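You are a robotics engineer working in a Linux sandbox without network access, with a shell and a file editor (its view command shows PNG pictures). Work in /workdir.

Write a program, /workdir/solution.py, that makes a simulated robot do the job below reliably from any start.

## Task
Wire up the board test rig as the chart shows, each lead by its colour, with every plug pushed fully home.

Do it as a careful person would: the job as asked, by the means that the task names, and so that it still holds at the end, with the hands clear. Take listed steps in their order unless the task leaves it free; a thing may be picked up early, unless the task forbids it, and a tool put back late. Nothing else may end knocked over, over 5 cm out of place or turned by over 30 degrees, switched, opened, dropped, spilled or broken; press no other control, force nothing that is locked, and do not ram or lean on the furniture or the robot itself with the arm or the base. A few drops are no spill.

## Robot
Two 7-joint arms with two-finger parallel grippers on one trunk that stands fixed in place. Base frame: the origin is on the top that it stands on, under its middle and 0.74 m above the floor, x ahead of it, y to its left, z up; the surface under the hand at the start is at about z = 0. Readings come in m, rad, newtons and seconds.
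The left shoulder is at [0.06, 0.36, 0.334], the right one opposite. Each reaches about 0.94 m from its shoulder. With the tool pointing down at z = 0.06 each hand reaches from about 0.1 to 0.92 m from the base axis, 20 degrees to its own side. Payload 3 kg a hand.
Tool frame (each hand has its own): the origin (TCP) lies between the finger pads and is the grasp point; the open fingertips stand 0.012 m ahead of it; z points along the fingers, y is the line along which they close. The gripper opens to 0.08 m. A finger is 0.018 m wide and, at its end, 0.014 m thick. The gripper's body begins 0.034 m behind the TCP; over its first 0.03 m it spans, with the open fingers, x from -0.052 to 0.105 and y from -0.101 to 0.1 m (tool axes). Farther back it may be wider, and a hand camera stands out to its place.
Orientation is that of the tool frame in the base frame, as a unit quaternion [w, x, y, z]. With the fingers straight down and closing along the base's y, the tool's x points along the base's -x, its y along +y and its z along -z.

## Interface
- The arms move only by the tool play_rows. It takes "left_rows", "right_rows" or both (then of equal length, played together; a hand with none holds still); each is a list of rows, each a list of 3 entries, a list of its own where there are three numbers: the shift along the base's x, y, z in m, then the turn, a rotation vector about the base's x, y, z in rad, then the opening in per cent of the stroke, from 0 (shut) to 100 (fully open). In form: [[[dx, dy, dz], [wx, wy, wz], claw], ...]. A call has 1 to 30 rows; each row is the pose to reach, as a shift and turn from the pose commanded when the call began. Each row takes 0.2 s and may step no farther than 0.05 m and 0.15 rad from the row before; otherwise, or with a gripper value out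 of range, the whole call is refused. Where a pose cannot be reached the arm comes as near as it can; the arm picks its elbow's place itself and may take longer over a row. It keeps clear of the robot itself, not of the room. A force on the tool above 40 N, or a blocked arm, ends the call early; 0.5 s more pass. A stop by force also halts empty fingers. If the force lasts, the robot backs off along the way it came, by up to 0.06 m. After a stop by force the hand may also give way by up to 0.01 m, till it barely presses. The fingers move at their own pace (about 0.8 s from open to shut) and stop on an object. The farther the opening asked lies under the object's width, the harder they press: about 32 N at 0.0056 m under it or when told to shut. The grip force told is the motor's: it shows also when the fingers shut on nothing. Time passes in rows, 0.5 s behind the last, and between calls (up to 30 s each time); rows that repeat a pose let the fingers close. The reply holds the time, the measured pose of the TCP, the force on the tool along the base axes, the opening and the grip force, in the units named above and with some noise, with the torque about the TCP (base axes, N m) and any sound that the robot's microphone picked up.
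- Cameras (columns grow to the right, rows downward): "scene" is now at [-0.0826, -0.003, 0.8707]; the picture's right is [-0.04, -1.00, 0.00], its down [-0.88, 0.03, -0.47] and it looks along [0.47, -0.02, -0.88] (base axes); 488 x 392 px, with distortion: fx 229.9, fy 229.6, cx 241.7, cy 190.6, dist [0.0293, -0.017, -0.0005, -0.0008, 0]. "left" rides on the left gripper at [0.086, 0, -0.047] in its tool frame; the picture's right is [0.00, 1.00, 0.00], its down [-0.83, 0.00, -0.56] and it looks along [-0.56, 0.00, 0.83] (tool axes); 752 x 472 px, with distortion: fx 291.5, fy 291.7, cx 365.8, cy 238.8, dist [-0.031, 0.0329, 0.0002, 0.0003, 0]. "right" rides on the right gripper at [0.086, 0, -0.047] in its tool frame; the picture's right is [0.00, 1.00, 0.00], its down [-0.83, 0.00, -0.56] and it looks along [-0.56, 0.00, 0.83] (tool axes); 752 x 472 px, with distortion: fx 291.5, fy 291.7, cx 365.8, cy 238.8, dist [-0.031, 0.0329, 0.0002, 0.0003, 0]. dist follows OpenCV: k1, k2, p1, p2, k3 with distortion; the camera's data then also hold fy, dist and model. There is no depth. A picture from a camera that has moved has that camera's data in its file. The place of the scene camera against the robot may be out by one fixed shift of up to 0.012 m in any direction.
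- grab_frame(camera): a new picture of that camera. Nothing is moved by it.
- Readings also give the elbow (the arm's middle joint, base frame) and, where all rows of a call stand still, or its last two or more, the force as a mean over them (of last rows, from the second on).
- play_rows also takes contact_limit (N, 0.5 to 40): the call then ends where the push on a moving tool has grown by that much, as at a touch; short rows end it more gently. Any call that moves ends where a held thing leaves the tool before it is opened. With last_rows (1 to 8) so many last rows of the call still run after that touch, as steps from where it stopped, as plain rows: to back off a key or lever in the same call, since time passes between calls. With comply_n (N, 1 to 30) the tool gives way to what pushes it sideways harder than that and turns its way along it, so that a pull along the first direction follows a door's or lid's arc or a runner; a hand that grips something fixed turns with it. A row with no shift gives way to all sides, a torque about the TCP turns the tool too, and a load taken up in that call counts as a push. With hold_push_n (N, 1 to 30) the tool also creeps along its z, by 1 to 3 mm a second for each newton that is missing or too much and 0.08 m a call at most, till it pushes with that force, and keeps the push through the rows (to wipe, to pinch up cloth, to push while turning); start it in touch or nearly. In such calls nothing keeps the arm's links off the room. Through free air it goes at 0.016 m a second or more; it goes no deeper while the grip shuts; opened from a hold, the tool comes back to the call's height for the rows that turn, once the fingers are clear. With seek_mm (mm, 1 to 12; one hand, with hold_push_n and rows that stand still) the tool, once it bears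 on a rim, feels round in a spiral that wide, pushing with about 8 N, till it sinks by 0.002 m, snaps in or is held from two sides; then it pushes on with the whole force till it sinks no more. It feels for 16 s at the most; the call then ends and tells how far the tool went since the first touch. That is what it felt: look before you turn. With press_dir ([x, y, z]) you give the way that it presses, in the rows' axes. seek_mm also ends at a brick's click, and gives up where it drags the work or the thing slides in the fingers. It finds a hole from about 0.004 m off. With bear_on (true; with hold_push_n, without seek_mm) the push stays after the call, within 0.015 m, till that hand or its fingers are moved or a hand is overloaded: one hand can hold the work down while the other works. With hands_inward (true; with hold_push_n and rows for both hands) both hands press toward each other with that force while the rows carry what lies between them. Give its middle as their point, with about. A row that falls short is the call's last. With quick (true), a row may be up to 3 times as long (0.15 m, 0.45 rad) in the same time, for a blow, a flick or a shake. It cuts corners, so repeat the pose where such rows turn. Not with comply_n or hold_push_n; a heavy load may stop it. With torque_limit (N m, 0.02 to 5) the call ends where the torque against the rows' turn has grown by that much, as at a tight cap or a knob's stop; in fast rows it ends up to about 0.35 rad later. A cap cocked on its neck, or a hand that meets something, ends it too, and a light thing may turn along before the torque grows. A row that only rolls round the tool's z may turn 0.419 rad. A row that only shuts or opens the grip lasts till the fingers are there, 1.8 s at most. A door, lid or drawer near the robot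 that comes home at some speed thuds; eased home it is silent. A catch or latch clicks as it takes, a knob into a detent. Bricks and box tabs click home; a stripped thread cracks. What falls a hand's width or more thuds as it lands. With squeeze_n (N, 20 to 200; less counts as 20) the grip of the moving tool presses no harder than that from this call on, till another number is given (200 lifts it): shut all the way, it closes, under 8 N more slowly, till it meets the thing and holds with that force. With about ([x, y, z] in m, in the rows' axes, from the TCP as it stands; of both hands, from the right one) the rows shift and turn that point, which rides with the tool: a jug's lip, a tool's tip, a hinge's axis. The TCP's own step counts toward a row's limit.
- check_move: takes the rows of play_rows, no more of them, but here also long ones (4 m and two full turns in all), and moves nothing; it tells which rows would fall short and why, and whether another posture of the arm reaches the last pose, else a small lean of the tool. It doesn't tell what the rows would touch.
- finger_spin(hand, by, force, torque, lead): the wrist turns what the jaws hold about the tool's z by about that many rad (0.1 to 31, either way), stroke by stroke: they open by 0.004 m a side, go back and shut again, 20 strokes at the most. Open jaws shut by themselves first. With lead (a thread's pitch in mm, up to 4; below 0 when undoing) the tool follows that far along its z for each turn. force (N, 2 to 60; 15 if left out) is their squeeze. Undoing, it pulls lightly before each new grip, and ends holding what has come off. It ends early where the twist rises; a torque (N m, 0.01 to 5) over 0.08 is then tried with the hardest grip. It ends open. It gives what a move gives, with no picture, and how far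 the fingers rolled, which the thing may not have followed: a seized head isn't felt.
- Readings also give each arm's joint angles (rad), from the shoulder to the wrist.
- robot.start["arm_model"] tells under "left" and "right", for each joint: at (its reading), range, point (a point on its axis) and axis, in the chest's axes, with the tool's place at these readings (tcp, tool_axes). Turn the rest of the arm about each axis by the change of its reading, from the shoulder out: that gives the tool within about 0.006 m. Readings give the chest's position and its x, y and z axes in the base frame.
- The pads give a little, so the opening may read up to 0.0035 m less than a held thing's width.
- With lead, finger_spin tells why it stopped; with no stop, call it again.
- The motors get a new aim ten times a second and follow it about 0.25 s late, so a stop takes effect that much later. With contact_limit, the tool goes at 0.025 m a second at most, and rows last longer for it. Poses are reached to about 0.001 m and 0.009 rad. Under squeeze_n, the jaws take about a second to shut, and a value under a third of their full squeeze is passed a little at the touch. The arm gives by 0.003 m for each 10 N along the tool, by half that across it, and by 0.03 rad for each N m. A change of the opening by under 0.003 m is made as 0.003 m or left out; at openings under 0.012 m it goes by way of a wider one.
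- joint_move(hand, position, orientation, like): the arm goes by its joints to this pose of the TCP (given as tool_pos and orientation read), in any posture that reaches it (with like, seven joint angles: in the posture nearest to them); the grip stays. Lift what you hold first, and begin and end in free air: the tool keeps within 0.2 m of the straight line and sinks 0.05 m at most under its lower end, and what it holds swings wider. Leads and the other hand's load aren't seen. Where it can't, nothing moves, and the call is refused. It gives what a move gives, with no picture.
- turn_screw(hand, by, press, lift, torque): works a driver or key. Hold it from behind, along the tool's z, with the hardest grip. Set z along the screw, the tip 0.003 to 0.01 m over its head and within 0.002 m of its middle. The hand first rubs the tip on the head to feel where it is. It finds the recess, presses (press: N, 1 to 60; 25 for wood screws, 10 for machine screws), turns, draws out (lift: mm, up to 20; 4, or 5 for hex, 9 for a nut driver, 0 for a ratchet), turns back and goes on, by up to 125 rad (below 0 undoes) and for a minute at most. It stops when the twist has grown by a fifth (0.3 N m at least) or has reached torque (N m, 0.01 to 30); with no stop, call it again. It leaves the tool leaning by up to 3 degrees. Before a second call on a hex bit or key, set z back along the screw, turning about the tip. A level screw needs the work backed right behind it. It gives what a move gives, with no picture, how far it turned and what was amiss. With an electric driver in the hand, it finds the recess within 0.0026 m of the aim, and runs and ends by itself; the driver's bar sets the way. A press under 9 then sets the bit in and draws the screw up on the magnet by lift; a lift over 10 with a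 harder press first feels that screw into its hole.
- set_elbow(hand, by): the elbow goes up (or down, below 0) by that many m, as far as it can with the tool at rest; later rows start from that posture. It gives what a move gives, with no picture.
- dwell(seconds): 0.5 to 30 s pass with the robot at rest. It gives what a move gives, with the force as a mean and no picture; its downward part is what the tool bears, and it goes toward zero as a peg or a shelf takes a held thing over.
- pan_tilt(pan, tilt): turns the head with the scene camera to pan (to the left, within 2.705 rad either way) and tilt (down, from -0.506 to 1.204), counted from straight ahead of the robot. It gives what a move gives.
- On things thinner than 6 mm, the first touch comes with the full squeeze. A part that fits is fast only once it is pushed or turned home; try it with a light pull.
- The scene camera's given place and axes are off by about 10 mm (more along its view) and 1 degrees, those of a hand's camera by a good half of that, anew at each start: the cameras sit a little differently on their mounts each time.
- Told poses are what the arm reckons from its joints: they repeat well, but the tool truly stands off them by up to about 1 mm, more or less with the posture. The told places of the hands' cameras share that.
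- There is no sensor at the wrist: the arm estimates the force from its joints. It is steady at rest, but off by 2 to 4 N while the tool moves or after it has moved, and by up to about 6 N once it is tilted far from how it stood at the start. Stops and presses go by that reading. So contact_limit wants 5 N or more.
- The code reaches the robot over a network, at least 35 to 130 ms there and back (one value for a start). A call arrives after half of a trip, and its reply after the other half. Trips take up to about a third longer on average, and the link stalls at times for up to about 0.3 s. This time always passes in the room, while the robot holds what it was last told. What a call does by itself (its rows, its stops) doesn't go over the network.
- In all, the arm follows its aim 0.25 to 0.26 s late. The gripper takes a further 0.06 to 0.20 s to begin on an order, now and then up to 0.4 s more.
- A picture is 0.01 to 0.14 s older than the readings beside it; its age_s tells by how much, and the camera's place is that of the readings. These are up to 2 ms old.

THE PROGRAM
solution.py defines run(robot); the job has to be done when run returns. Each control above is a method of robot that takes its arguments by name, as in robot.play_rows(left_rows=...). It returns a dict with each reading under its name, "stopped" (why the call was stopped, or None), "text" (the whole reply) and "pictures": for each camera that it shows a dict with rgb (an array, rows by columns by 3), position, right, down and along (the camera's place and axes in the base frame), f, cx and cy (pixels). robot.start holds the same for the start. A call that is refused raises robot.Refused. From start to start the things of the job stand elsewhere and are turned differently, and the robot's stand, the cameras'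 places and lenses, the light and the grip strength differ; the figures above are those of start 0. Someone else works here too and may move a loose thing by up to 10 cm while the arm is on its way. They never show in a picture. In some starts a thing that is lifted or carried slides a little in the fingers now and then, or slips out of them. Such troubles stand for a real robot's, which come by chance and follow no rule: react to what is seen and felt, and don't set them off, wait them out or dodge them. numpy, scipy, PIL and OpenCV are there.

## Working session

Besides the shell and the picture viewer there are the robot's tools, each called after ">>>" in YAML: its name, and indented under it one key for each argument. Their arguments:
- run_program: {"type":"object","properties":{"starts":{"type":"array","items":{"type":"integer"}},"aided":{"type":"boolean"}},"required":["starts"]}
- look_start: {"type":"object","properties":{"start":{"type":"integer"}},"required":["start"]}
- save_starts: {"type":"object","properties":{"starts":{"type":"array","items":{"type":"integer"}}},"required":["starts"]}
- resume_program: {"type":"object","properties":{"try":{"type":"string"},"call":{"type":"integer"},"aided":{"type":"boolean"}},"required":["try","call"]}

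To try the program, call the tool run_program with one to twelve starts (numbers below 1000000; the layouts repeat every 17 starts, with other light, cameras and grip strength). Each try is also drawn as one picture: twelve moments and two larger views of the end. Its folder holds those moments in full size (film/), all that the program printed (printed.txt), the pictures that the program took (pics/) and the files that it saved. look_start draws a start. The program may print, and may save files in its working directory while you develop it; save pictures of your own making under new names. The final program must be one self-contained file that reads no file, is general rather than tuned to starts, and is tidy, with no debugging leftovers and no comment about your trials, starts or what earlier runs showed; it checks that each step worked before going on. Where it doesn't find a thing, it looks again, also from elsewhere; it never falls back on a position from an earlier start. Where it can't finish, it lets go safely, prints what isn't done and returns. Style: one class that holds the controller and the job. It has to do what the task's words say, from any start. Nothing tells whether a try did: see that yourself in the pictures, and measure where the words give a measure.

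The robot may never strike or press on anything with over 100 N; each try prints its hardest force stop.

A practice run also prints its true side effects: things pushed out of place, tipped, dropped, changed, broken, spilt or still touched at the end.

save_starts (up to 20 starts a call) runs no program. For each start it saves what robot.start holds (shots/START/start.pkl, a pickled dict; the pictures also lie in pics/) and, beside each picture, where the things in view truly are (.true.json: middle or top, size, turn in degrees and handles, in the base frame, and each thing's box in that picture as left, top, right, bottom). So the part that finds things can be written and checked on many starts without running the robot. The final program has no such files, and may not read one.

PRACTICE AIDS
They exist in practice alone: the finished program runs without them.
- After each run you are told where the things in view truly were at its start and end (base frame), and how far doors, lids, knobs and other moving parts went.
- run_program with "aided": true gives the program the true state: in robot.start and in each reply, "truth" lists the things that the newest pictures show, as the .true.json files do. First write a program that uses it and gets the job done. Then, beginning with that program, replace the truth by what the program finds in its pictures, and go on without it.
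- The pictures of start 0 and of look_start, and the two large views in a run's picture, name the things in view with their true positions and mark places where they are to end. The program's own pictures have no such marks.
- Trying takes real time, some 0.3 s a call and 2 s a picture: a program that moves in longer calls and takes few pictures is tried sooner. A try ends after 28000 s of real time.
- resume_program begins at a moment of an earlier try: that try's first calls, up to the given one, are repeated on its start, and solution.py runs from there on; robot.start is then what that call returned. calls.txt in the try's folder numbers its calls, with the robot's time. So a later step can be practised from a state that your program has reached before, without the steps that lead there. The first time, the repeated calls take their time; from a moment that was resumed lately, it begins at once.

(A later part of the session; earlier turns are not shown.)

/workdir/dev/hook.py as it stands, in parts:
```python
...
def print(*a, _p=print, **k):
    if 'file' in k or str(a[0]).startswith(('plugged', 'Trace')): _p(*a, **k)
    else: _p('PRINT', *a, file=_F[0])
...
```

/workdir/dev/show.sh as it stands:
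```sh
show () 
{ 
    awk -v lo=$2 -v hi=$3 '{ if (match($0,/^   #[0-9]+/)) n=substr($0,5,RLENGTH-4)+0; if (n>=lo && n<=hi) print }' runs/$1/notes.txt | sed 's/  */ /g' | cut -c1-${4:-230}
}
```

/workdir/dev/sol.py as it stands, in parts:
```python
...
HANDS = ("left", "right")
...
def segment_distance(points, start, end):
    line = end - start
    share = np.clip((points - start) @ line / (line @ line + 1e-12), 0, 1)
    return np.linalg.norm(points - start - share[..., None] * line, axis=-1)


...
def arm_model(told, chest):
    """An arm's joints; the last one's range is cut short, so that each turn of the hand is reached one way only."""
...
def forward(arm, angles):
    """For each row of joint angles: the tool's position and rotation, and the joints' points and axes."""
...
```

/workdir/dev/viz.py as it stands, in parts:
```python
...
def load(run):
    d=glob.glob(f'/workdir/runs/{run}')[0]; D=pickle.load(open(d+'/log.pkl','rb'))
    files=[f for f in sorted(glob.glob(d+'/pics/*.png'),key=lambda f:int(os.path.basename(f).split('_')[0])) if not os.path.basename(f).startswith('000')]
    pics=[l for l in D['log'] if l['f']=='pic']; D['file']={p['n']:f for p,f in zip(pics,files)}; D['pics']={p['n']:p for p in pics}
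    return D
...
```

```bash
cd /workdir && cat src/c_kin.py; ls runs/045_start208/film runs/045_start208/pics | head -30
```

```text
# ---------------------------------------------------------------- the arms

def arm_model(told, chest):
    """An arm's joints; the last one's range is cut short, so that each turn of the hand is reached one way only."""
    axes, ranges = np.array(told["axis"]), np.array(told["range"])
    ranges[6] = np.clip(ranges[6], -3.0, 3.0)
    return SimpleNamespace(
        at=np.array(told["at"]), range=ranges, point=np.array(told["point"]) + chest,
        axis=axes / np.linalg.norm(axes, axis=1, keepdims=True),
        tool=(np.array(told["tcp"]) + chest, np.array(told["tool_axes"]).T))


def turns(axis, angles):
    return turn(np.outer(angles, axis))


def forward(arm, angles):
    """For each row of joint angles: the tool's position and rotation, and the joints' points and axes."""
    rotation, shift = np.tile(np.eye(3), (len(angles), 1, 1)), np.zeros((len(angles), 3))
    points, axes = [], []
    for point, axis, angle in zip(arm.point, arm.axis, (angles - arm.at).T):
        points.append(rotation @ point + shift)
        axes.append(rotation @ axis)
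        rotation = rotation @ turns(axis, angle)
        shift = points[-1] - rotation @ point
    return rotation @ arm.tool[0] + shift, rotation @ arm.tool[1], np.stack(points, 1), np.stack(axes, 1)


def angle_about(axis, start, end):
    start, end = (v - np.outer(v @ axis, axis) for v in (np.atleast_2d(start), np.atleast_2d(end)))
    return np.arctan2(np.cross(start, end) @ axis, np.sum(start * end, 1))


def two_turns(a, b, start, end, branch):
    """The angles about a and about b that carry start to end, b turning first; NaN where there are none."""
    cosine, normal = a @ b, np.cross(a, b)
    along_a = (cosine * (start @ b) - end @ a) / (cosine ** 2 - 1)
    along_b = (cosine * (end @ a) - start @ b) / (cosine ** 2 - 1)
    rest = np.sum(start * start, -1) - along_a ** 2 - along_b ** 2 - 2 * along_a * along_b * cosine
    rest = branch * np.sqrt(np.where(rest >= 0, rest, np.nan) / (normal @ normal))
    between = np.outer(along_a, a) + np.outer(along_b, b) + np.outer(rest, normal)
    return angle_about(a, between, end), angle_about(b, start, between)


def postures(arm, pose, count):
    """Joint angles that reach a pose: every solution for count settings of the last joint."""
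    axis, point = arm.axis, arm.point
    whole = compose(pose, invert(arm.tool))
    last = np.linspace(*arm.range[6], count) - arm.at[6]
    wrist_turn = whole[1] @ turns(axis[6], -last)
    shoulder = np.einsum("nji,j->ni", wrist_turn, point[0] - place(whole, point[6])) + point[6] - point[4]
    forearm, upper_arm = point[4] - point[3], point[0] - point[3]
    cosine = ((forearm @ forearm + upper_arm @ upper_arm - np.sum(shoulder ** 2, 1))
              / (2 * np.linalg.norm(forearm) * np.linalg.norm(upper_arm)))
    straight = angle_about(axis[3], forearm, upper_arm)[0]
    elbow = straight - np.arccos(np.clip(cosine, -1, 1)) * np.sign(straight)
    elbow_turn = turns(axis[3], elbow)
    bent = np.einsum("nji,j->ni", elbow_turn, upper_arm) - forearm
    solutions = []
    for wrist_branch, shoulder_branch in itertools.product((1, -1), repeat=2):
        fifth, sixth = two_turns(axis[4], axis[5], shoulder, bent, wrist_branch)
        real = np.isfinite(fifth) & (np.abs(cosine) < 1)
        fifth, sixth = np.nan_to_num([fifth, sixth])
        upper = wrist_turn @ (elbow_turn @ turns(axis[4], fifth) @ turns(axis[5], sixth)).swapaxes(1, 2)
        first, second = np.nan_to_num(two_turns(axis[0], axis[1], axis[2], upper @ axis[2], shoulder_branch))
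        roll = (turns(axis[0], first) @ turns(axis[1], second)).swapaxes(1, 2) @ upper
        third = angle_about(axis[2], axis[3], roll @ axis[3])
        solutions.append(np.c_[first, second, third, elbow, fifth, sixth, last][real] + arm.at)
    middle = arm.range.mean(1)
    angles = (np.vstack(solutions) - middle + np.pi) % (2 * np.pi) - np.pi + middle
    return angles[(margins(arm, angles) > 0).all(1)]


def margins(arm, angles):
    """How far the joints are from their limits. A forearm that is turned over meets the upper arm sooner."""
    room = np.minimum(angles - arm.range[:, 0], arm.range[:, 1] - angles)
    room[:, 3] -= np.interp(np.abs(angles[:, 4]), (2.1, 2.4, 2.65), (0.0, 0.135, 0.19))
    return room


def inward(arm):
    """1 or -1: the direction along y in which the other arm stands."""
    return -np.sign(arm.point[0, 1])


def strain(arm, angles):
    """How awkward postures are: near joint limits, a singularity, the mast or the other arm, or elbow out or low."""
    def over(amount):
        return np.maximum(amount, 0) ** 2

    tool, rotation, points, axes = forward(arm, angles)
    corners = tool[:, None] + HAND_CORNERS @ rotation.swapaxes(1, 2)
    margin = margins(arm, angles)
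    jacobian = np.concatenate([np.cross(axes, tool[:, None] - points), 0.3 * axes], 2)
    shoulder, elbow, wrist = arm.point[0], points[:, 3], points[:, 5]
    outward = -inward(arm) * elbow[:, 1]
    other = np.array([shoulder, shoulder + [0.03, 0, 0.33], PARK * [1, -inward(arm), 1] + [-0.15, 0, 0.1]]) * [1, -1, 1]
    return ((20 * over(0.4 - margin) + 200 * over(0.15 - margin) + 2000 * over(0.05 - margin)).sum(1)
            + 300 * over(0.1 - np.linalg.svd(jacobian, compute_uv=False)[:, -1])
            + 3000 * over(outward - 0.35) + 100 * over(0.45 - elbow[:, 2]) + 2000 * over(0.03 - outward)
            + 3000 * over(0.19 - segment_distance(elbow, *MAST))
            + sum(1500 * over(0.3 - segment_distance(wrist, *link)) for link in zip(other, other[1:]))
            + sum(5000 * over(0.18 - segment_distance(corners, base * [1, 1, 0], base)).sum(1)
                  for base in (shoulder, other[0]))
            + 5000 * over(0.11 - segment_distance(corners, *MAST)).sum(1)
            + 600 * over(inward(arm) * tool[:, 1] - 0.17)
            + 1000 * over(0.3 - outward) * (tool[:, 2] > PARK[2] - 0.01)
            + 3 * over(np.abs(angles[:, 0] - 1.6) - 0.4) + 100 * over(-angles[:, 1])
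            + 0.5 * np.maximum(-angles[:, 4], 0) + 30 * over(-1.3 - angles[:, 4]))


def least_strain(arm, pose):
    angles = postures(arm, pose, 60)
    return strain(arm, angles).min() if len(angles) else np.inf


def easier_posture(arm, pose, angles):
    """The easiest posture that the arm can take from its present one without the tool straying from its pose."""
    options = np.vstack([postures(arm, pose, 240), angles])
    astray = np.max([np.linalg.norm(forward(arm, angles + share * (options - angles))[0] - pose[0], axis=1)
                     for share in (0.3, 0.6)], axis=0)
    return options[np.argmin(strain(arm, options) + np.sum((options - angles) ** 2, 1) + 1000 * (astray > 0.025))]


def poses_between(start, goal):
    shift, swing = goal[0] - start[0], turn_between(start[1], goal[1])
    count = int(max(2, np.linalg.norm(shift) / 0.04, np.linalg.norm(swing) / 0.15)) + 1
    return [(start[0] + shift * k / count, turn(swing * k / count) @ start[1]) for k in range(count + 1)]


def ways_out(arm, angles, position):
    """Easy poses in the open with their joint angles, first those that a cramped arm reaches best.

    On its way there, the hand should neither sink nor swing out toward the chart.
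    """
    options = []
    for x, z in itertools.product((0.42, 0.5), (0.3, 0.4)):
        pose = np.array([x, 0.7 * position[1], z]), fingers_down()
        for like in postures(arm, pose, 20):
            way = angles + np.linspace(0.2, 1, 6)[:, None] * (like - angles)
            costs, (xs, _, zs) = strain(arm, way), forward(arm, way)[0].T
            astray = 200 * max(position[2] - zs.min(), 0) + 10000 * max(xs.max() - 0.51, 0)
            options.append((costs.mean() + costs[-1] + astray, pose, like))
    return [option[1:] for option in sorted(options, key=lambda option: option[0])]


def plan_path(arm, angles, corners, onward, tolerance, gentle):
    """Poses with joint angles that lead along straight lines through corners in easy postures, or None.

    The last posture is one from which the arm can go on smoothly through the poses onward.
    On a gentle path the poses are close together and the posture changes little.
    """
    poses, ends = corners[:1], []
    for start, goal in itertools.pairwise([*corners, *onward]):
        poses += poses_between(start, goal)[1:]
        ends.append(len(poses) - 1)
    last = ends[len(corners) - 2]
    choices, links, totals = [angles[None]], [], np.zeros(1)
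    for k in range(1, len(poses)):
        options = postures(arm, poses[k], 240)
        if len(options):
            change = np.sum((options[:, None] - choices[-1]) ** 2, 2)
            sums = totals + (0.5 * change + 0.3 * change ** 2) * (20 if gentle or k > last else 1)
            totals = sums.min(1) + strain(arm, options) * (2 if k >= last and k in ends else 0.3)
            choices.append(options)
            links.append(sums.argmin(1))
        elif k <= last:
            return None
    index, path = totals.argmin(), [angles] * len(choices)
    for k in range(len(choices) - 1, 0, -1):
        path[k], index = choices[k][index], links[k - 1][index]

    def keeps_to_line(i, j):
        shares = np.linspace(0, 1, 9)[:, None]
        positions, rotations, _, _ = forward(arm, path[i] + shares * (path[j] - path[i]))
        wanted = turn(shares * turn_between(poses[i][1], poses[j][1])) @ poses[i][1]
        astray = Rotation.from_matrix(rotations @ wanted.swapaxes(1, 2)).magnitude().max()
        return max(segment_distance(positions, poses[i][0], poses[j][0]).max(), astray / 10) < tolerance

    stops = [0]
    for end in ends[:len(corners) - 1]:
        while stops[-1] < end:
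            i = stops[-1]
            farthest = min(end, i + 2) if gentle else end
            stops.append(next((j for j in range(farthest, i + 1, -1) if keeps_to_line(i, j)), i + 1))
    return [(poses[k], path[k]) for k in stops[1:]]
runs/045_start208/film:
00_0s.png
01_44s.png
02_77s.png
03_135s.png
04_227s.png
05_322s.png
06_494s.png
07_645s.png
08_793s.png
09_979s.png
10_1146s.png
11_1341s.png

runs/045_start208/pics:
000_left.json
000_left.png
000_right.json
000_right.png
000_scene.json
000_scene.png
015_scene.json
015_scene.png
025_left.json
025_left.png
027_left.json
027_left.png
030_left.json
030_left.png
032_left.json
```

```bash
cd /workdir && python3 - <<'E'
import cv2,numpy as np
a=cv2.imread('runs/045_start208/film/00_0s.png'); b=cv2.imread('runs/045_start208/film/01_44s.png'); c=cv2.imread('runs/045_start208/pics/015_scene.png'); d=cv2.imread('runs/045_start208/pics/000_scene.png')
h=560
cv2.imwrite('/tmp/z.png',np.vstack([np.hstack([cv2.resize(i,(750,h)) for i in p]) for p in ((a,b),(d,c))]))
E
for r in runs/039_* runs/04[014]_*; do echo $(basename $r) $(head -12 $r/notes.txt | awk '/PIC/{exit} /^   #/' | grep -v play_ | sed 's/  */ /g' | sed -E 's/ #[0-9]+ joint (.) t([0-9]+).*/\1\2/; s/.*REFUSED.*/REF/' | tr '\n' ' ') $(grep -m1 measure_rig $r/notes.txt | cut -c15-40); done
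```

```text
039_start105 l5 l9 l10 r15 r19 r20 ([504.1 -48.7 -0. ] e[0.
039_start106 l5 l9 l10 r16 r19 r21 ([427.3 29.8 -0. ] e[0.
039_start108 l5 l9 l11 r16 r22 r24 ([462. -39.3 -0. ] e[0.
039_start109 l5 l9 l11 r15 r19 r21 ([429.6 -26.3 -0. ] e[0.
039_start111 l5 l9 l11 r17 r20 r21 ([441.1 96.7 -0. ] e[0.
039_start112 l5 l10 l11 r16 r21 r23 ([412.3 -26.8 -0. ] e[0.
039_start113 l5 l9 l10 r16 r20 r22 ([477.9 -6.1 -0. ] e[0.
039_start114 l5 l9 l11 r16 r19 r21 ([475.1 64.8 -0. ] e[0.
039_start115 l5 l9 l11 r16 r21 r22 ([451.4 -28.3 -0. ] e[0.
039_start116 l6 l9 l11 r16 r22 r24 ([ 427.4 -146.1 -0. ] e[
039_start117 l5 l9 l11 r16 r20 r22 ([459. -18. -0.] e[0. 0.
039_start118 l5 l9 l11 r15 r19 r21 ([ 456.6 -110.7 -0. ] e[
040_start119 l5 l10 l11 r16 r20 r22 ([474.5 -43.4 -0. ] e[0.
040_start120 l6 l10 l12 r16 r21 r22 ([452.5 -37.6 -0. ] e[0.
040_start121 l4 l8 l10 r15 r19 r20 ([474.3 -77.5 0. ] e[0.
040_start124 l4 l8 l10 r15 r19 r20 ([451.1 -14.5 -0. ] e[0.
040_start125 l5 l9 l11 r16 r21 r22 ([469.8 -23.9 -0. ] e[0.
040_start126 l5 l9 l11 r16 r20 r22 ([477.9 -22.2 -0. ] e[0.
040_start127 l5 l8 l10 r14 r18 r20 ([ 479.9 -110. -0. ] e[
040_start128 l5 l9 l11 r16 r20 r21 ([448.1 85.8 -0. ] e[0.
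040_start133 l5 l8 l10 r15 r19 r21 ([ 379. -135.7 -0. ] e[
040_start134 l5 l9 l10 r16 r20 r22 ([431.7 -43.4 -0. ] e[0.
040_start135 l6 l9 l11 r15 r20 r21 ([ 492.4 -132.3 0. ] e[
040_start145 l5 l10 l11 r16 r19 r21 ([461.9 59.7 -0. ] e[0.
041_start146 l6 l10 l12 r16 r20 r22 ([458.4 -39.5 -0. ] e[0.
041_start147 l5 l9 l11 r16 r20 r22 ([472.2 -12.4 -0. ] e[0.
041_start148 l10 l12 r17 r20 r21 ([457. 67.6 -0. ] e[0.
041_start150 l5 l9 l10 r16 r20 r22 ([ 403.3 -131. -0. ] e[
041_start151 l5 l9 l11 r16 r20 r22 ([448.7 -13.9 0. ] e[0.
041_start152 l6 l9 l11 r16 r20 r22 ([ 442.4 -113.6 -0. ] e[
041_start154 l5 l9 l10 r16 r20 r21 ([479.3 -42.2 0. ] e[0.
041_start157 l5 l8 l13 l15 r20 r24 r26 ([383.2 18.1 -0. ] e[0.
041_start159 l5 l9 l11 r15 r19 r21 ([439.4 -13.6 -0. ] e[0.
041_start160 l5 l9 l10 r16 r20 r21 ([444.3 -49.5 -0. ] e[0.
041_start162 l5 l9 l11 r16 r19 r21 ([467.4 66.2 -0. ] e[0.
041_start179 l9 l11 r16 r19 r21 ([460.5 79.1 -0. ] e[0.
044_start181 l5 l9 l11 r16 r21 r23 ([457.7 -12.9 -0. ] e[0.
044_start184 l6 l9 l11 r16 r20 r22 ([ 411.2 -131.3 -0. ] e[
044_start185 l5 l9 l10 r15 r19 r21 ([451. -32.9 -0. ] e[0.
044_start186 l5 l9 l11 r16 r20 r22 ([ 485. -131.2 0. ] e[
044_start188 l5 l9 l11 r16 r20 r22 ([500.7 -15.4 0. ] e[0.
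044_start191 l5 REF l8 l11 r15 r19 r20 ([425.9 19.6 -0. ] e[0.
044_start193 l5 l10 l11 r17 r21 r23 ([457.3 -46.7 -0. ] e[0.
044_start194 l5 l9 l11 r16 r20 r22 ([436.5 -31.5 -0. ] e[0.
044_start196 l5 l9 l11 r17 r20 r22 ([496.4 69.3 -0. ] e[0.
044_start210 l5 l9 l11 r16 r20 r22 ([465.2 -65.9 -0. ] e[0.
044_start213 l5 l9 l11 r16 r20 r21 ([430.4 68.4 -0. ] e[0.
044_start230 l5 l9 l10 r16 r19 r21 ([461.7 84.8 -0. ] e[0.
```

View /tmp/z.png

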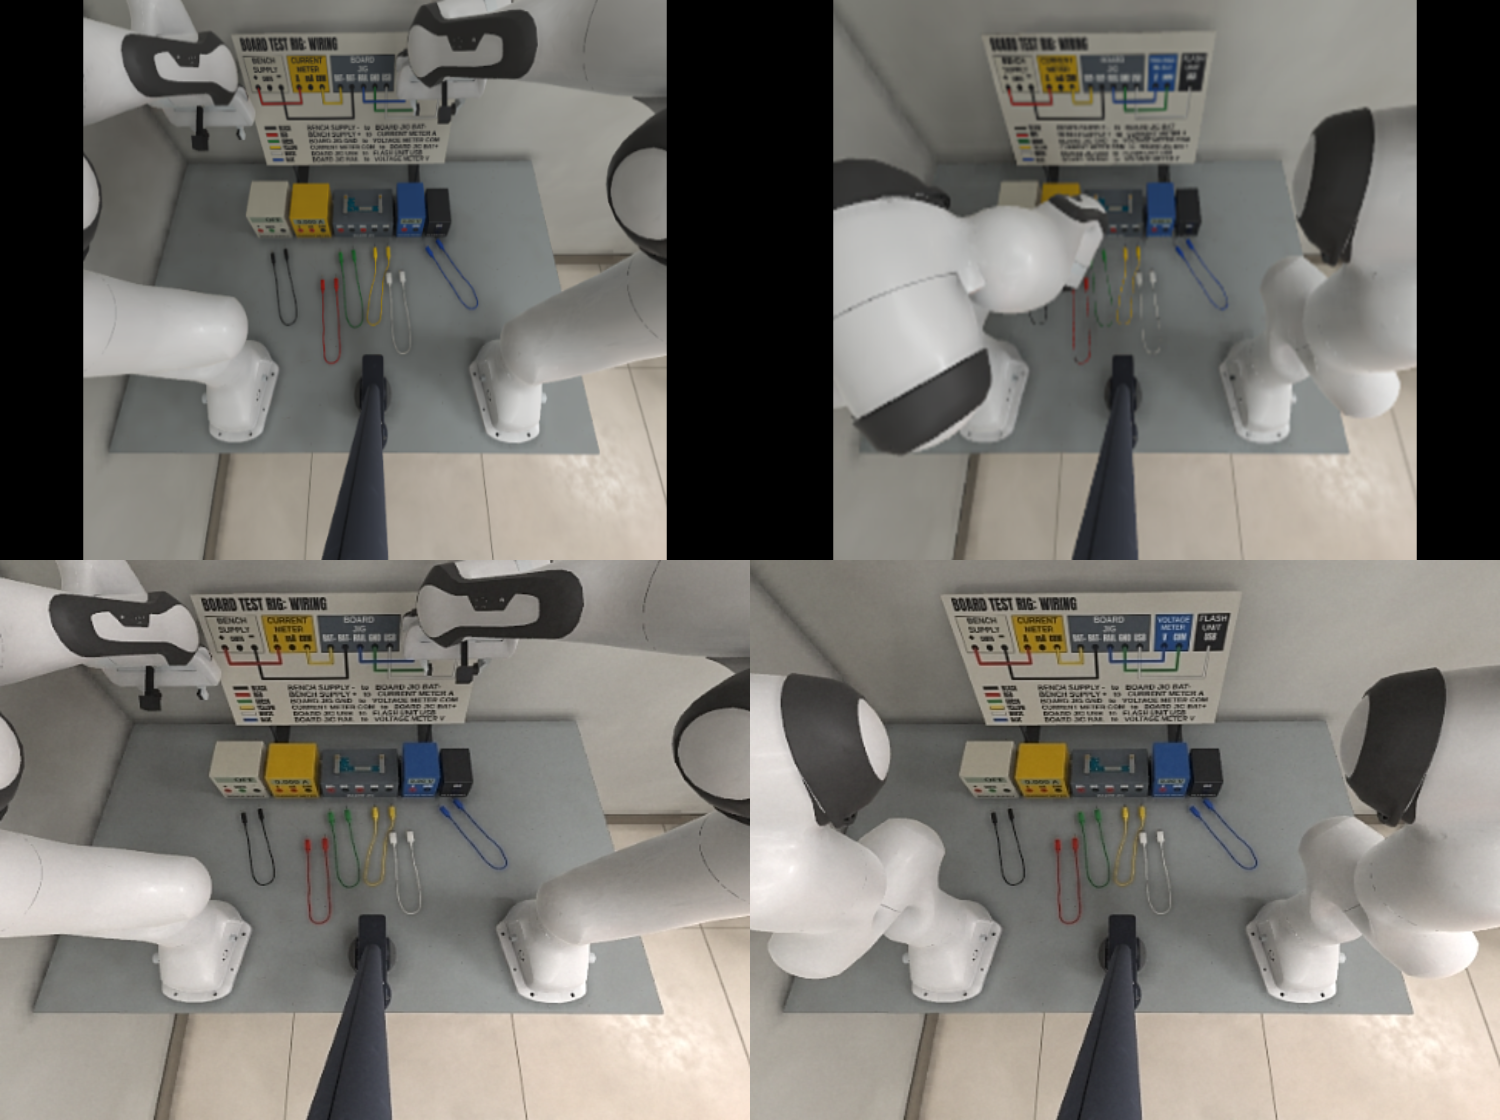

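```bash
cd /workdir && cat > /tmp/k.py <<'E'
import sys,pickle,glob; sys.path.insert(0,'/workdir/dev')
from sol import *
np.set_printoptions(precision=3,suppress=True,linewidth=200)
S=pickle.load(open('/workdir/shots/0/start.pkl','rb'))
arm=arm_model(S['arm_model']['left'],np.array(S['chest position']))
print(arm.range.T)
for run in ('041_start157','044_start191','039_start106'):
    D=pickle.load(open(f'/workdir/runs/{run}/log.pkl','rb'))
    C=[l for l in D['log'] if l['f']=='call'][:5]
    print(run, D['rigs']['left'][0])
    for c in C:
        q=np.array(c['state']['left_joint angles']); t,R,P,A=forward(arm,q[None])
        print(c['n'],q,'tcp',t[0],'z',R[0][:,2],'elbow',P[0,3],'wrist',P[0,5],P[0,6])
a=np.array([0.4,-0.5,-0.3,2.0,-0.2,1.5,0.1]); b=np.array([1.9,0.8,-2.4,1.9,0.6,1.7,-0.4])
W=a+np.linspace(0,1,9)[:,None]*(b-a); t,R,P,A=forward(arm,W)
for k in range(9): print(t[k],P[k,3],P[k,5])
E
python3 /tmp/k.py
```

```text
[[-2.862 -1.728 -2.862  0.105 -2.862 -0.576 -3.   ]
 [ 2.862  1.728  2.862  3.037  2.862  3.124  2.077]]
041_start157 [0.421 0.032 0.   ]
1 [-0.033 -0.482 -0.038  2.073 -0.021  1.546 -0.072] tcp [0.46  0.394 0.52 ] z [ 0.004  0.004 -1.   ] elbow [-0.014  0.361  0.652] wrist [0.371 0.388 0.727] [0.459 0.394 0.62 ]
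2 [ 0.391 -0.501 -0.33   1.995 -0.166  1.538  0.089] tcp [0.477 0.387 0.552] z [ 0.086  0.002 -0.996] elbow [-0.007  0.417  0.649] wrist [0.372 0.395 0.75 ] [0.468 0.387 0.651]
3 [ 1.025  0.29  -1.117  1.328  0.297  2.117  0.354] tcp [0.554 0.279 0.523] z [-0.422 -0.05  -0.905] elbow [0.188 0.292 0.626] wrist [0.562 0.287 0.747] [0.596 0.284 0.613]
4 [ 1.265 -0.325 -0.939  1.73  -0.054  1.995  0.78 ] tcp [0.46  0.28  0.522] z [-0.42  -0.049 -0.906] elbow [0.107 0.432 0.649] wrist [0.473 0.325 0.743] [0.502 0.285 0.613]
5 [ 1.899  0.482 -2.119  1.637  0.377  2.046  0.133] tcp [0.477 0.286 0.555] z [-0.289 -0.023 -0.957] elbow [0.092 0.235 0.634] wrist [0.455 0.273 0.778] [0.506 0.288 0.651]
044_start191 [0.42  0.032 0.   ]
1 [ 0.106 -0.459  0.079  2.053  0.035  1.545  0.178] tcp [0.46  0.275 0.52 ] z [ 0.001 -0.    -1.   ] elbow [-0.007  0.361  0.654] wrist [0.373 0.29  0.727] [0.46  0.275 0.62 ]
2 [ 0.641 -0.478 -0.325  1.976 -0.18   1.539  0.342] tcp [0.477 0.282 0.553] z [ 0.088  0.003 -0.996] elbow [0.015 0.427 0.651] wrist [0.376 0.311 0.752] [0.468 0.281 0.652]
4 [ 2.241  0.635 -2.114  2.164  0.548  1.375 -0.093] tcp [0.5   0.197 0.401] z [-0.001 -0.004 -1.   ] elbow [0.02  0.196 0.614] wrist [0.413 0.189 0.608] [0.5   0.197 0.501]
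5 [ 2.075  0.351 -2.335  1.374  0.393  1.312 -0.166] tcp [0.6  0.33 0.78] z [ 0.643 -0.001 -0.766] elbow [0.085 0.283 0.65 ] wrist [0.4   0.315 0.883] [0.536 0.33  0.856]
6 [ 2.075  0.351 -2.335  1.372  0.393  1.312 -0.166] tcp [0.6   0.329 0.781] z [ 0.644 -0.001 -0.765] elbow [0.085 0.283 0.65 ] wrist [0.4   0.315 0.883] [0.535 0.329 0.857]
039_start106 [0.419 0.032 0.   ]
1 [ 0.068 -0.475  0.047  2.066  0.023  1.548  0.112] tcp [0.46  0.307 0.52 ] z [ 0.002 -0.002 -1.   ] elbow [-0.011  0.361  0.653] wrist [0.372 0.317 0.727] [0.459 0.307 0.62 ]
2 [ 0.559 -0.487 -0.314  1.986 -0.168  1.541  0.272] tcp [0.477 0.309 0.552] z [ 0.084  0.    -0.996] elbow [0.007 0.423 0.65 ] wrist [0.375 0.333 0.751] [0.469 0.309 0.651]
3 [ 1.944  0.799 -2.379  1.876  0.62   1.696 -0.422] tcp [0.495 0.313 0.585] z [ 0.179 -0.    -0.984] elbow [0.046 0.167 0.597] wrist [0.379 0.277 0.774] [0.477 0.313 0.683]
4 [ 2.077  0.349 -2.337  1.374  0.393  1.316 -0.166] tcp [0.6   0.33  0.779] z [ 0.64  -0.003 -0.769] elbow [0.086 0.284 0.65 ] wrist [0.401 0.316 0.883] [0.536 0.331 0.856]
5 [ 2.077  0.353 -2.339  1.375  0.396  1.314 -0.168] tcp [0.599 0.33  0.78 ] z [ 0.643 -0.002 -0.766] elbow [0.085 0.283 0.65 ] wrist [0.399 0.316 0.883] [0.535 0.33  0.857]
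[0.484 0.375 0.556] [-0.006  0.415  0.649] [0.371 0.378 0.75 ]
[0.513 0.383 0.475] [0.052 0.418 0.655] [0.443 0.404 0.688]
[0.526 0.389 0.406] [0.102 0.403 0.655] [0.494 0.416 0.627]
[0.529 0.398 0.359] [0.139 0.374 0.65 ] [0.523 0.421 0.582]
[0.53  0.41  0.342] [0.16  0.333 0.644] [0.535 0.42  0.566]
[0.531 0.418 0.358] [0.162 0.288 0.636] [0.531 0.41  0.583]
[0.531 0.413 0.408] [0.144 0.241 0.626] [0.509 0.387 0.63 ]
[0.521 0.39  0.485] [0.107 0.199 0.614] [0.46  0.349 0.698]
[0.488 0.348 0.581] [0.053 0.168 0.598] [0.378 0.303 0.772]
```

```bash
cd /workdir && cat > /tmp/k.py <<'E'
import sys,pickle,glob; sys.path.insert(0,'/workdir/dev')
from sol import *
np.set_printoptions(precision=2,suppress=True,linewidth=220)
S=pickle.load(open('/workdir/shots/0/start.pkl','rb'))
arms={h:arm_model(S['arm_model'][h],np.array(S['chest position'])) for h in HANDS}
tot=0
for run in sorted(glob.glob('/workdir/runs/04[014]_*')):
    D=pickle.load(open(run+'/log.pkl','rb'))
    C=[l for l in D['log'] if l['f']=='call']
    for p,c in zip(C,C[1:]):
        if c['name']!='joint_move' or c['n']<11: continue
        h=c['hand']; a=np.array(p['state'][h+'_joint angles']); b=np.array(c['state'][h+'_joint angles'])
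        t=forward(arms[h],a+np.linspace(0,1,15)[:,None]*(b-a))[0]; tot+=1
        sink=min(t[0,2],t[-1,2])-t[:,2].min(); dev=segment_distance(t,t[0],t[-1]).max()
        if sink>0.045 or dev>0.15: print(run[-12:],c['n'],h[0],'sink %.2f dev %.2f dt %.1f'%(sink,dev,c['state']['clock']-p['state']['clock']),t[0],t[-1],a.round(1),b.round(1))
print(tot)
arm=arms['left']
for q4,q6 in ((1.2,1.1),(1.1,1.0),(1.0,1.0),(1.1,1.2),(1.0,1.2),(0.9,1.0)):
  for q1 in (0,1,2):
    q=np.array([[q1,0,-q1-0.1,q4,0,q6,0]]); t,R,P,A=forward(arm,q); print(q[0],t[0],R[0][:,2],P[0,3],P[0,5],np.linalg.norm(np.cross(A[0,0],A[0,2])))
q=np.array([[2,0,-2.1,1.0,0,1.0,0]]); print(forward(arms['right'],q)[:2], forward(arms['left'],q)[:2])
E
python3 /tmp/k.py
```

```text
040_start119 276 r sink 0.21 dev 0.24 dt 5.6 [ 0.27 -0.    0.31] [ 0.27 -0.    0.31] [ 1.  -0.4  0.   2.5  0.   1.  -0.3] [ 2.7  1.2 -2.   2.4  1.   1.6 -1.1]
040_start120 139 l sink 0.13 dev 0.14 dt 7.3 [0.38 0.42 0.25] [0.39 0.39 0.23] [ 0.7 -0.5 -0.7  2.6  2.5 -0.5 -2.6] [ 2.2  1.1 -2.1  3.   1.2  1.  -0.9]
040_start120 506 r sink 0.05 dev 0.05 dt 2.3 [ 0.35 -0.29  0.14] [ 0.33 -0.3   0.14] [ 2.5  0.8 -1.8  3.   1.3  0.7 -0.3] [ 1.5 -0.1 -0.9  2.9  2.1 -0.4 -1.2]
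040_start124 530 r sink 0.06 dev 0.14 dt 4.8 [ 0.39 -0.25  0.26] [ 0.42 -0.17  0.3 ] [ 2.6  0.4 -2.   2.5  2.9 -0.6 -1.8] [ 0.5 -0.4  0.   2.6  0.   1.   0.5]
040_start125 73 l sink 0.09 dev 0.14 dt 5.8 [0.38 0.42 0.25] [0.33 0.37 0.22] [ 0.7 -0.5 -0.7  2.6  2.6 -0.5 -2.7] [ 0.9  0.4 -1.7  2.9  1.3  2.  -2.5]
040_start127 350 l sink 0.06 dev 0.06 dt 3.0 [0.44 0.01 0.25] [0.42 0.04 0.25] [ 1.6 -0.1 -0.9  2.4 -0.5  0.6  1.1] [ 2.6  0.4 -1.8  2.5  0.5  0.7  0.4]
040_start128 359 r sink 0.05 dev 0.06 dt 2.6 [0.27 0.04 0.17] [0.27 0.04 0.17] [ 1.5 -0.  -0.4  2.6 -0.   0.6  0.3] [ 2.7  0.4 -1.5  2.5  0.7  0.7 -0.2]
040_start128 534 l sink 0.12 dev 0.18 dt 5.6 [0.36 0.45 0.27] [0.42 0.31 0.3 ] [ 0.3 -0.5 -0.5  2.6  2.9 -0.6 -3.2] [ 2.4  0.8 -2.3  2.7  0.6  1.2 -0.4]
040_start133 38 r sink 0.09 dev 0.10 dt 3.6 [ 0.35 -0.21  0.22] [ 0.34 -0.22  0.18] [ 2.8  1.2 -1.9  3.   1.3  0.9 -0.2] [ 1.7 -0.2 -0.7  2.8  2.  -0.5 -1.1]
040_start133 292 l sink 0.09 dev 0.09 dt 2.7 [0.39 0.01 0.25] [0.38 0.04 0.25] [ 1.9 -0.3 -1.   2.5 -0.7  0.7  1.3] [ 2.8  0.6 -1.9  2.6  0.6  0.8  0.4]
040_start133 314 l sink 0.07 dev 0.08 dt 3.4 [ 0.27 -0.02  0.17] [ 0.27 -0.02  0.17] [ 1.2 -0.  -0.1  2.6  0.   0.6  0.3] [ 2.8  0.4 -1.6  2.6  0.7  0.7 -0.2]
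040_start133 601 r sink 0.13 dev 0.14 dt 4.3 [ 0.39 -0.25  0.25] [ 0.39 -0.28  0.23] [ 1.  -0.2 -0.4  2.5  2.6 -0.6 -2.2] [ 2.5  1.1 -2.   2.9  1.2  1.  -0.5]
040_start135 226 l sink 0.14 dev 0.18 dt 5.3 [0.23 0.   0.18] [0.23 0.   0.18] [ 0.7 -0.2  0.4  2.7  0.7  0.7 -0.8] [ 2.7  0.9 -1.7  2.6  1.3  1.3 -1.2]
040_start135 287 r sink 0.10 dev 0.16 dt 4.8 [ 0.38 -0.41  0.25] [ 0.42 -0.29  0.3 ] [ 0.7 -0.5 -0.7  2.6  2.5 -0.5 -2.6] [ 2.4  0.8 -2.2  2.6  0.7  1.2 -0.4]
040_start145 341 l sink 0.08 dev 0.10 dt 3.1 [0.28 0.01 0.16] [0.28 0.01 0.16] [ 1.4 -0.1 -0.4  2.7 -0.   0.5  0.5] [ 2.7  0.7 -1.6  2.6  1.   0.8 -0.2]
041_start150 36 r sink 0.09 dev 0.09 dt 3.1 [ 0.35 -0.21  0.22] [ 0.34 -0.21  0.18] [ 2.8  1.2 -1.9  3.   1.2  0.9 -0.2] [ 1.7 -0.2 -0.7  2.8  2.  -0.5 -1.1]
041_start150 132 l sink 0.15 dev 0.15 dt 3.2 [ 0.27 -0.1   0.39] [ 0.27 -0.09  0.39] [ 1.7 -0.2 -0.5  2.1 -0.1  1.2 -0.4] [ 2.7  0.9 -2.   2.   0.8  1.6 -1.2]
041_start150 269 l sink 0.08 dev 0.09 dt 3.2 [ 0.27 -0.01  0.17] [ 0.27 -0.01  0.17] [ 1.4 -0.1 -0.3  2.6 -0.   0.6  0.3] [ 2.8  0.6 -1.7  2.6  0.8  0.8 -0.3]
041_start150 885 r sink 0.03 dev 0.29 dt 7.1 [ 0.39 -0.12  0.17] [ 0.5  -0.08  0.4 ] [ 0.6  0.2  0.1  2.2  2.9 -0.6 -2.2] [-0.8  1.   1.9  2.  -0.9  1.7  1.2]
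041_start150 886 r sink 0.11 dev 0.13 dt 3.0 [ 0.5  -0.08  0.4 ] [ 0.5  -0.11  0.38] [-0.8  1.   1.9  2.  -0.9  1.7  1.2] [-0.3 -0.2  0.8  2.1  0.2  1.2  0.4]
041_start151 163 l sink 0.05 dev 0.06 dt 2.6 [0.31 0.1  0.14] [0.3  0.09 0.14] [ 2.8  0.8 -1.5  2.8  1.3  0.6  0.2] [ 1.7  0.2 -0.4  2.5  2.4 -0.4 -1.1]
041_start151 261 l sink 0.05 dev 0.05 dt 2.8 [ 0.31 -0.05  0.16] [ 0.31 -0.05  0.16] [ 1.1  0.1 -0.1  2.5  0.   0.6  0.4] [ 2.4  0.4 -1.3  2.4  0.7  0.7 -0.1]
041_start152 200 l sink 0.20 dev 0.21 dt 5.8 [0.3  0.05 0.46] [0.3  0.05 0.46] [ 0.5 -0.4  0.2  2.2  0.4  1.6 -2. ] [ 2.5  0.9 -2.2  2.1  0.8  2.  -2.6]
041_start152 414 l sink 0.09 dev 0.11 dt 3.0 [ 0.27 -0.03  0.17] [ 0.27 -0.03  0.17] [ 1.3 -0.  -0.2  2.6 -0.   0.6  0.3] [ 2.7  0.7 -1.6  2.5  0.9  0.9 -0.4]
041_start154 537 r sink 0.07 dev 0.31 dt 6.4 [ 0.44 -0.02  0.14] [ 0.42 -0.01  0.4 ] [ 1.   0.5 -0.2  1.9  2.8 -0.6 -2. ] [-0.6  1.2  2.   2.  -1.   1.8  1.5]
041_start154 538 r sink 0.13 dev 0.15 dt 3.1 [ 0.42 -0.01  0.4 ] [ 0.43 -0.04  0.37] [-0.6  1.2  2.   2.  -1.   1.8  1.5] [-0.1 -0.3  0.7  2.2  0.2  1.2  0.5]
041_start157 138 l sink 0.05 dev 0.06 dt 2.7 [0.3  0.12 0.14] [0.29 0.12 0.14] [ 2.8  0.9 -1.6  2.9  1.3  0.8  0. ] [ 1.8  0.2 -0.7  2.6  2.5 -0.4 -1.4]
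041_start157 192 l sink 0.11 dev 0.15 dt 3.8 [0.27 0.01 0.17] [0.27 0.01 0.17] [ 1.2 -0.1 -0.2  2.7 -0.   0.6  0.3] [ 2.8  0.9 -1.7  2.6  1.1  1.  -0.5]
041_start157 799 l sink 0.20 dev 0.21 dt 4.5 [ 0.27 -0.02  0.5 ] [ 0.26 -0.02  0.5 ] [ 2.6  0.9 -2.2  2.   0.8  1.9 -2.1] [ 1.2 -0.4 -0.2  2.   0.2  1.5 -1.4]
041_start162 358 r sink 0.05 dev 0.05 dt 2.8 [0.27 0.04 0.17] [0.27 0.04 0.17] [ 1.3  0.  -0.3  2.5  0.   0.6  0.3] [ 2.7  0.4 -1.5  2.5  0.6  0.7 -0.1]
041_start179 349 r sink 0.06 dev 0.06 dt 2.7 [0.27 0.03 0.17] [0.27 0.03 0.17] [ 1.5 -0.  -0.4  2.6 -0.   0.6  0.3] [ 2.7  0.5 -1.6  2.5  0.7  0.7 -0.2]
044_start181 577 r sink 0.17 dev 0.34 dt 6.7 [ 0.44 -0.02  0.22] [ 0.42 -0.01  0.4 ] [ 1.5  0.4 -0.6  2.   2.8 -0.6 -2. ] [-0.7  1.2  2.   2.  -1.   1.8  1.5]
044_start181 578 r sink 0.13 dev 0.15 dt 3.4 [ 0.42 -0.01  0.4 ] [ 0.43 -0.04  0.37] [-0.7  1.2  2.   2.  -1.   1.8  1.5] [-0.1 -0.3  0.7  2.2  0.2  1.2  0.6]
044_start184 36 r sink 0.09 dev 0.10 dt 3.2 [ 0.35 -0.21  0.22] [ 0.34 -0.22  0.18] [ 2.8  1.2 -1.9  3.   1.3  0.9 -0.2] [ 1.7 -0.2 -0.7  2.8  2.  -0.5 -1.1]
044_start184 204 r sink 0.07 dev 0.08 dt 2.7 [0.27 0.03 0.17] [0.27 0.03 0.17] [ 1.6 -0.  -0.5  2.6 -0.   0.6  0.3] [ 2.7  0.6 -1.6  2.5  0.9  0.8 -0.3]
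044_start184 262 l sink 0.06 dev 0.07 dt 3.0 [ 0.28 -0.    0.16] [ 0.28 -0.    0.16] [ 1.6 -0.  -0.6  2.6 -0.   0.5  0.4] [ 2.7  0.5 -1.6  2.6  0.9  0.8 -0.3]
044_start184 359 l sink 0.09 dev 0.09 dt 2.6 [0.39 0.01 0.25] [0.38 0.04 0.25] [ 1.8 -0.2 -1.   2.5 -0.6  0.7  1.3] [ 2.7  0.6 -1.9  2.6  0.6  0.8  0.3]
044_start184 418 r sink 0.07 dev 0.11 dt 3.8 [ 0.31 -0.19  0.17] [ 0.29 -0.19  0.14] [ 2.8  1.2 -1.7  2.9  1.2  1.1  0.7] [ 1.4  0.2 -0.4  2.5  2.7 -0.5 -1. ]
044_start184 724 r sink 0.09 dev 0.18 dt 6.3 [ 0.39 -0.12  0.23] [ 0.42 -0.08  0.3 ] [ 2.   0.1 -1.2  2.3  2.9 -0.6 -2.1] [-1.4  0.5  2.1  2.4 -0.5  1.   1. ]
044_start184 725 r sink 0.10 dev 0.10 dt 3.2 [ 0.42 -0.08  0.3 ] [ 0.43 -0.12  0.28] [-1.4  0.5  2.1  2.4 -0.5  1.   1. ] [-0.2 -0.3  0.7  2.5  0.3  1.   0.4]
044_start188 520 r sink 0.05 dev 0.05 dt 2.4 [ 0.35 -0.29  0.14] [ 0.33 -0.3   0.14] [ 2.5  0.8 -1.8  3.   1.3  0.7 -0.3] [ 1.5 -0.1 -0.9  2.9  2.1 -0.4 -1.2]
044_start188 579 r sink 0.17 dev 0.34 dt 6.7 [ 0.44 -0.02  0.22] [ 0.42 -0.01  0.4 ] [ 1.5  0.4 -0.7  2.   2.9 -0.6 -2. ] [-0.6  1.2  2.   2.  -1.   1.8  1.5]
044_start188 580 r sink 0.12 dev 0.15 dt 3.5 [ 0.42 -0.01  0.4 ] [ 0.43 -0.04  0.37] [-0.6  1.2  2.   2.  -1.   1.8  1.5] [-0.1 -0.3  0.8  2.2  0.2  1.2  0.5]
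044_start191 140 l sink 0.05 dev 0.06 dt 2.7 [0.3  0.11 0.14] [0.29 0.11 0.14] [ 2.8  0.9 -1.6  2.9  1.3  0.7  0. ] [ 1.8  0.1 -0.6  2.6  2.5 -0.4 -1.4]
044_start191 198 r sink 0.06 dev 0.07 dt 2.6 [0.29 0.01 0.15] [0.29 0.01 0.16] [ 1.5 -0.  -0.4  2.6 -0.   0.5  0.4] [ 2.6  0.5 -1.5  2.6  0.8  0.8 -0.2]
044_start191 709 r sink 0.01 dev 0.20 dt 5.2 [ 0.39 -0.1   0.19] [ 0.42 -0.07  0.4 ] [ 1.   0.2 -0.2  2.2  2.8 -0.6 -2.1] [-1.4  0.5  2.2  2.2 -0.4  1.3  1. ]
044_start191 710 r sink 0.12 dev 0.12 dt 3.2 [ 0.42 -0.07  0.4 ] [ 0.42 -0.09  0.37] [-1.4  0.5  2.2  2.2 -0.4  1.3  1. ] [-0.1 -0.4  0.7  2.3  0.3  1.2  0.4]
044_start193 226 l sink 0.05 dev 0.05 dt 2.6 [ 0.29 -0.07  0.16] [ 0.29 -0.06  0.16] [ 1.4  0.1 -0.3  2.5  0.   0.6  0.4] [ 2.5  0.5 -1.3  2.4  0.7  0.8 -0.1]
044_start210 657 r sink 0.21 dev 0.36 dt 6.4 [ 0.44 -0.02  0.25] [ 0.42 -0.01  0.4 ] [ 1.7  0.4 -0.8  2.   2.8 -0.6 -2. ] [-0.6  1.2  2.   2.  -1.   1.8  1.5]
044_start210 658 r sink 0.13 dev 0.15 dt 3.4 [ 0.42 -0.01  0.4 ] [ 0.43 -0.04  0.38] [-0.6  1.2  2.   2.  -1.   1.8  1.5] [-0.1 -0.3  0.7  2.2  0.2  1.2  0.6]
044_start213 363 l sink 0.20 dev 0.21 dt 4.3 [0.26 0.06 0.39] [0.28 0.08 0.37] [ 1.3 -0.6 -0.3  2.5 -0.1  1.3  1.1] [ 2.8  1.1 -2.3  2.5  0.8  1.7  0.1]
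044_start213 391 r sink 0.05 dev 0.06 dt 2.9 [0.27 0.05 0.17] [0.27 0.05 0.17] [ 1.3  0.  -0.2  2.5  0.   0.6  0.3] [ 2.7  0.4 -1.5  2.5  0.6  0.7 -0.2]
044_start213 540 l sink 0.07 dev 0.09 dt 3.6 [0.37 0.46 0.14] [0.37 0.45 0.14] [ 2.   0.4 -2.1  2.9  0.6  0.5 -3. ] [ 0.3 -0.3 -0.7  3.  -0.5  0.5 -2.4]
044_start230 358 l sink 0.20 dev 0.21 dt 4.3 [0.26 0.06 0.39] [0.28 0.08 0.37] [ 1.3 -0.6 -0.3  2.5 -0.1  1.3  1.1] [ 2.8  1.1 -2.3  2.5  0.8  1.7  0.1]
044_start230 386 r sink 0.05 dev 0.05 dt 2.5 [0.27 0.05 0.17] [0.27 0.05 0.17] [ 1.5  0.  -0.4  2.5  0.   0.6  0.3] [ 2.6  0.4 -1.5  2.5  0.7  0.7 -0.2]
7067
[ 0.   0.  -0.1  1.2  0.   1.1  0. ] [0.68 0.42 0.79] [ 0.74  0.07 -0.67] [0.14 0.37 0.65] [0.47 0.4  0.87] 1.4135901948764625e-05
[ 1.   0.  -1.1  1.2  0.   1.1  0. ] [0.68 0.42 0.79] [ 0.74  0.07 -0.67] [0.14 0.37 0.65] [0.47 0.4  0.87] 1.4135901948753651e-05
[ 2.   0.  -2.1  1.2  0.   1.1  0. ] [0.68 0.42 0.79] [ 0.74  0.07 -0.67] [0.14 0.37 0.65] [0.47 0.4  0.87] 1.4135901948758535e-05
[ 0.   0.  -0.1  1.1  0.   1.   0. ] [0.67 0.42 0.87] [ 0.86  0.09 -0.5 ] [0.14 0.37 0.65] [0.45 0.4  0.9 ] 1.4135901948764625e-05
[ 1.   0.  -1.1  1.1  0.   1.   0. ] [0.67 0.42 0.87] [ 0.86  0.09 -0.5 ] [0.14 0.37 0.65] [0.45 0.4  0.9 ] 1.4135901948753651e-05
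[ 2.   0.  -2.1  1.1  0.   1.   0. ] [0.67 0.42 0.87] [ 0.86  0.09 -0.5 ] [0.14 0.37 0.65] [0.45 0.4  0.9 ] 1.4135901948758535e-05
[ 0.   0.  -0.1  1.   0.   1.   0. ] [0.64 0.42 0.92] [ 0.9   0.09 -0.42] [0.14 0.37 0.65] [0.42 0.4  0.93] 1.4135901948764625e-05
[ 1.   0.  -1.1  1.   0.   1.   0. ] [0.64 0.42 0.92] [ 0.9   0.09 -0.42] [0.14 0.37 0.65] [0.42 0.4  0.93] 1.4135901948753651e-05
[ 2.   0.  -2.1  1.   0.   1.   0. ] [0.64 0.42 0.92] [ 0.9   0.09 -0.42] [0.14 0.37 0.65] [0.42 0.4  0.93] 1.4135901948758535e-05
[ 0.   0.  -0.1  1.1  0.   1.2  0. ] [0.66 0.42 0.83] [ 0.74  0.07 -0.67] [0.14 0.37 0.65] [0.45 0.4  0.9 ] 1.4135901948764625e-05
[ 1.   0.  -1.1  1.1  0.   1.2  0. ] [0.66 0.42 0.83] [ 0.74  0.07 -0.67] [0.14 0.37 0.65] [0.45 0.4  0.9 ] 1.4135901948753651e-05
[ 2.   0.  -2.1  1.1  0.   1.2  0. ] [0.66 0.42 0.83] [ 0.74  0.07 -0.67] [0.14 0.37 0.65] [0.45 0.4  0.9 ] 1.4135901948758535e-05
[ 0.   0.  -0.1  1.   0.   1.2  0. ] [0.64 0.42 0.88] [ 0.8   0.08 -0.59] [0.14 0.37 0.65] [0.42 0.4  0.93] 1.4135901948764625e-05
[ 1.   0.  -1.1  1.   0.   1.2  0. ] [0.64 0.42 0.88] [ 0.8   0.08 -0.59] [0.14 0.37 0.65] [0.42 0.4  0.93] 1.4135901948753651e-05
[ 2.   0.  -2.1  1.   0.   1.2  0. ] [0.64 0.42 0.88] [ 0.8   0.08 -0.59] [0.14 0.37 0.65] [0.42 0.4  0.93] 1.4135901948758535e-05
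[ 0.   0.  -0.1  0.9  0.   1.   0. ] [0.61 0.42 0.97] [ 0.94  0.09 -0.32] [0.14 0.37 0.65] [0.39 0.39 0.95] 1.4135901948764625e-05
[ 1.   0.  -1.1  0.9  0.   1.   0. ] [0.61 0.42 0.97] [ 0.94  0.09 -0.32] [0.14 0.37 0.65] [0.39 0.39 0.95] 1.4135901948753651e-05
[ 2.   0.  -2.1  0.9  0.   1.   0. ] [0.61 0.42 0.97] [ 0.94  0.09 -0.32] [0.14 0.37 0.65] [0.39 0.39 0.95] 1.4135901948758535e-05
(array([[ 0.64, -0.42,  0.92]]), array([[[-0.41,  0.1 ,  0.9 ],
        [ 0.04,  1.  , -0.09],
        [-0.91,  0.  , -0.42]]])) (array([[0.64, 0.42, 0.92]]), array([[[-0.41, -0.1 ,  0.9 ],
        [-0.04,  0.99,  0.09],
        [-0.91,  0.  , -0.42]]]))
```

```bash
cd /workdir && . dev/show.sh; show 041_start151 603 610; python3 - <<'E'
import glob,re,numpy as np
v=[]
for r in sorted(glob.glob('/workdir/runs/04[014]_*')):
    for l in open(r+'/notes.txt'):
        m=re.match(r'   #(\d+) (\w+) (\w) t\d+ .*-> \[(.*?)\] F \[(.*?)\] g([\d.]+)',l)
        if m and ' snap' in l: v.append((-float(m.group(5).split()[0]),float(m.group(6))))
v=np.array(v)
for s in (v[:,1]<13,v[:,1]>=13): print(s.sum(),np.percentile(v[s,0],[0,5,25,50,75,95,99,100]))
E
cat dev/ed.py
```

```text
 #603 play_ r t1232 [ 4.1 -1.5 1.3] -> [440.3 111.1 48.9] F [-31.8 -7. 3.5] g11.0 q 
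 #604 play_ r t1233 [ 1.3 -1.6 1.1] -> [440.3 111.1 48.9] F [-34.4 -3.1 -1.2] g11.0 q 
 #605 play_ r t1234 [-10.3 -0.4 -0.3] -> [440.5 110.5 48.9] F [-6.2 6.5 -5.2] g11.0 q 
 #606 play_ r t1237 [ 9. 2.5 -5.1] -> [446.1 111.1 46.8] F [-19.6 -3.6 4.4] g11.0 q 
 #607 play_ r t1239 [ 4.9 -0.6 -2.2] -> [447.2 110.9 46.4] F [-29.4 -5.8 10.4] g11.0 q snap 
 #608 play_ r t1242 [0. 0. 0.] -> [447.3 110.8 46.4] F [-2.1 -0.1 -0.4] g21.3 q 
 #609 play_ r t1243 [-12. 0.1 30. ] -> [444.9 109.4 74.1] F [-0.6 -1.2 -0.4] g21.3 q 
 #610 play_ r t1251 [ 0. 0. 175.9] -> [445.1 109. 249.5] F [-0.8 -0.3 0. ] g21.3 q [ 1.7 0.4 -0.9 1.9 0.4 1. 0.6] 
363 [ 6.6    8.6   11.5   14.6   17.8   21.5   24.538 29.4  ]
72 [ 6.6    7.71   9.95  12.75  15.125 20.16  21.948 22.8  ]
import os
os.chdir('/workdir/src')
def sub(p,*pairs):
    s=open(p).read()
    for a,b in pairs:
        assert s.count(a)==1,(p,a,s.count(a)); s=s.replace(a,b)
    open(p,'w').write(s)
def between(p,a,b,new):
    s=open(p).read(); i=s.index(a); j=s.index(b,i) if b else len(s); open(p,'w').write(s[:i]+new+s[j:])
```

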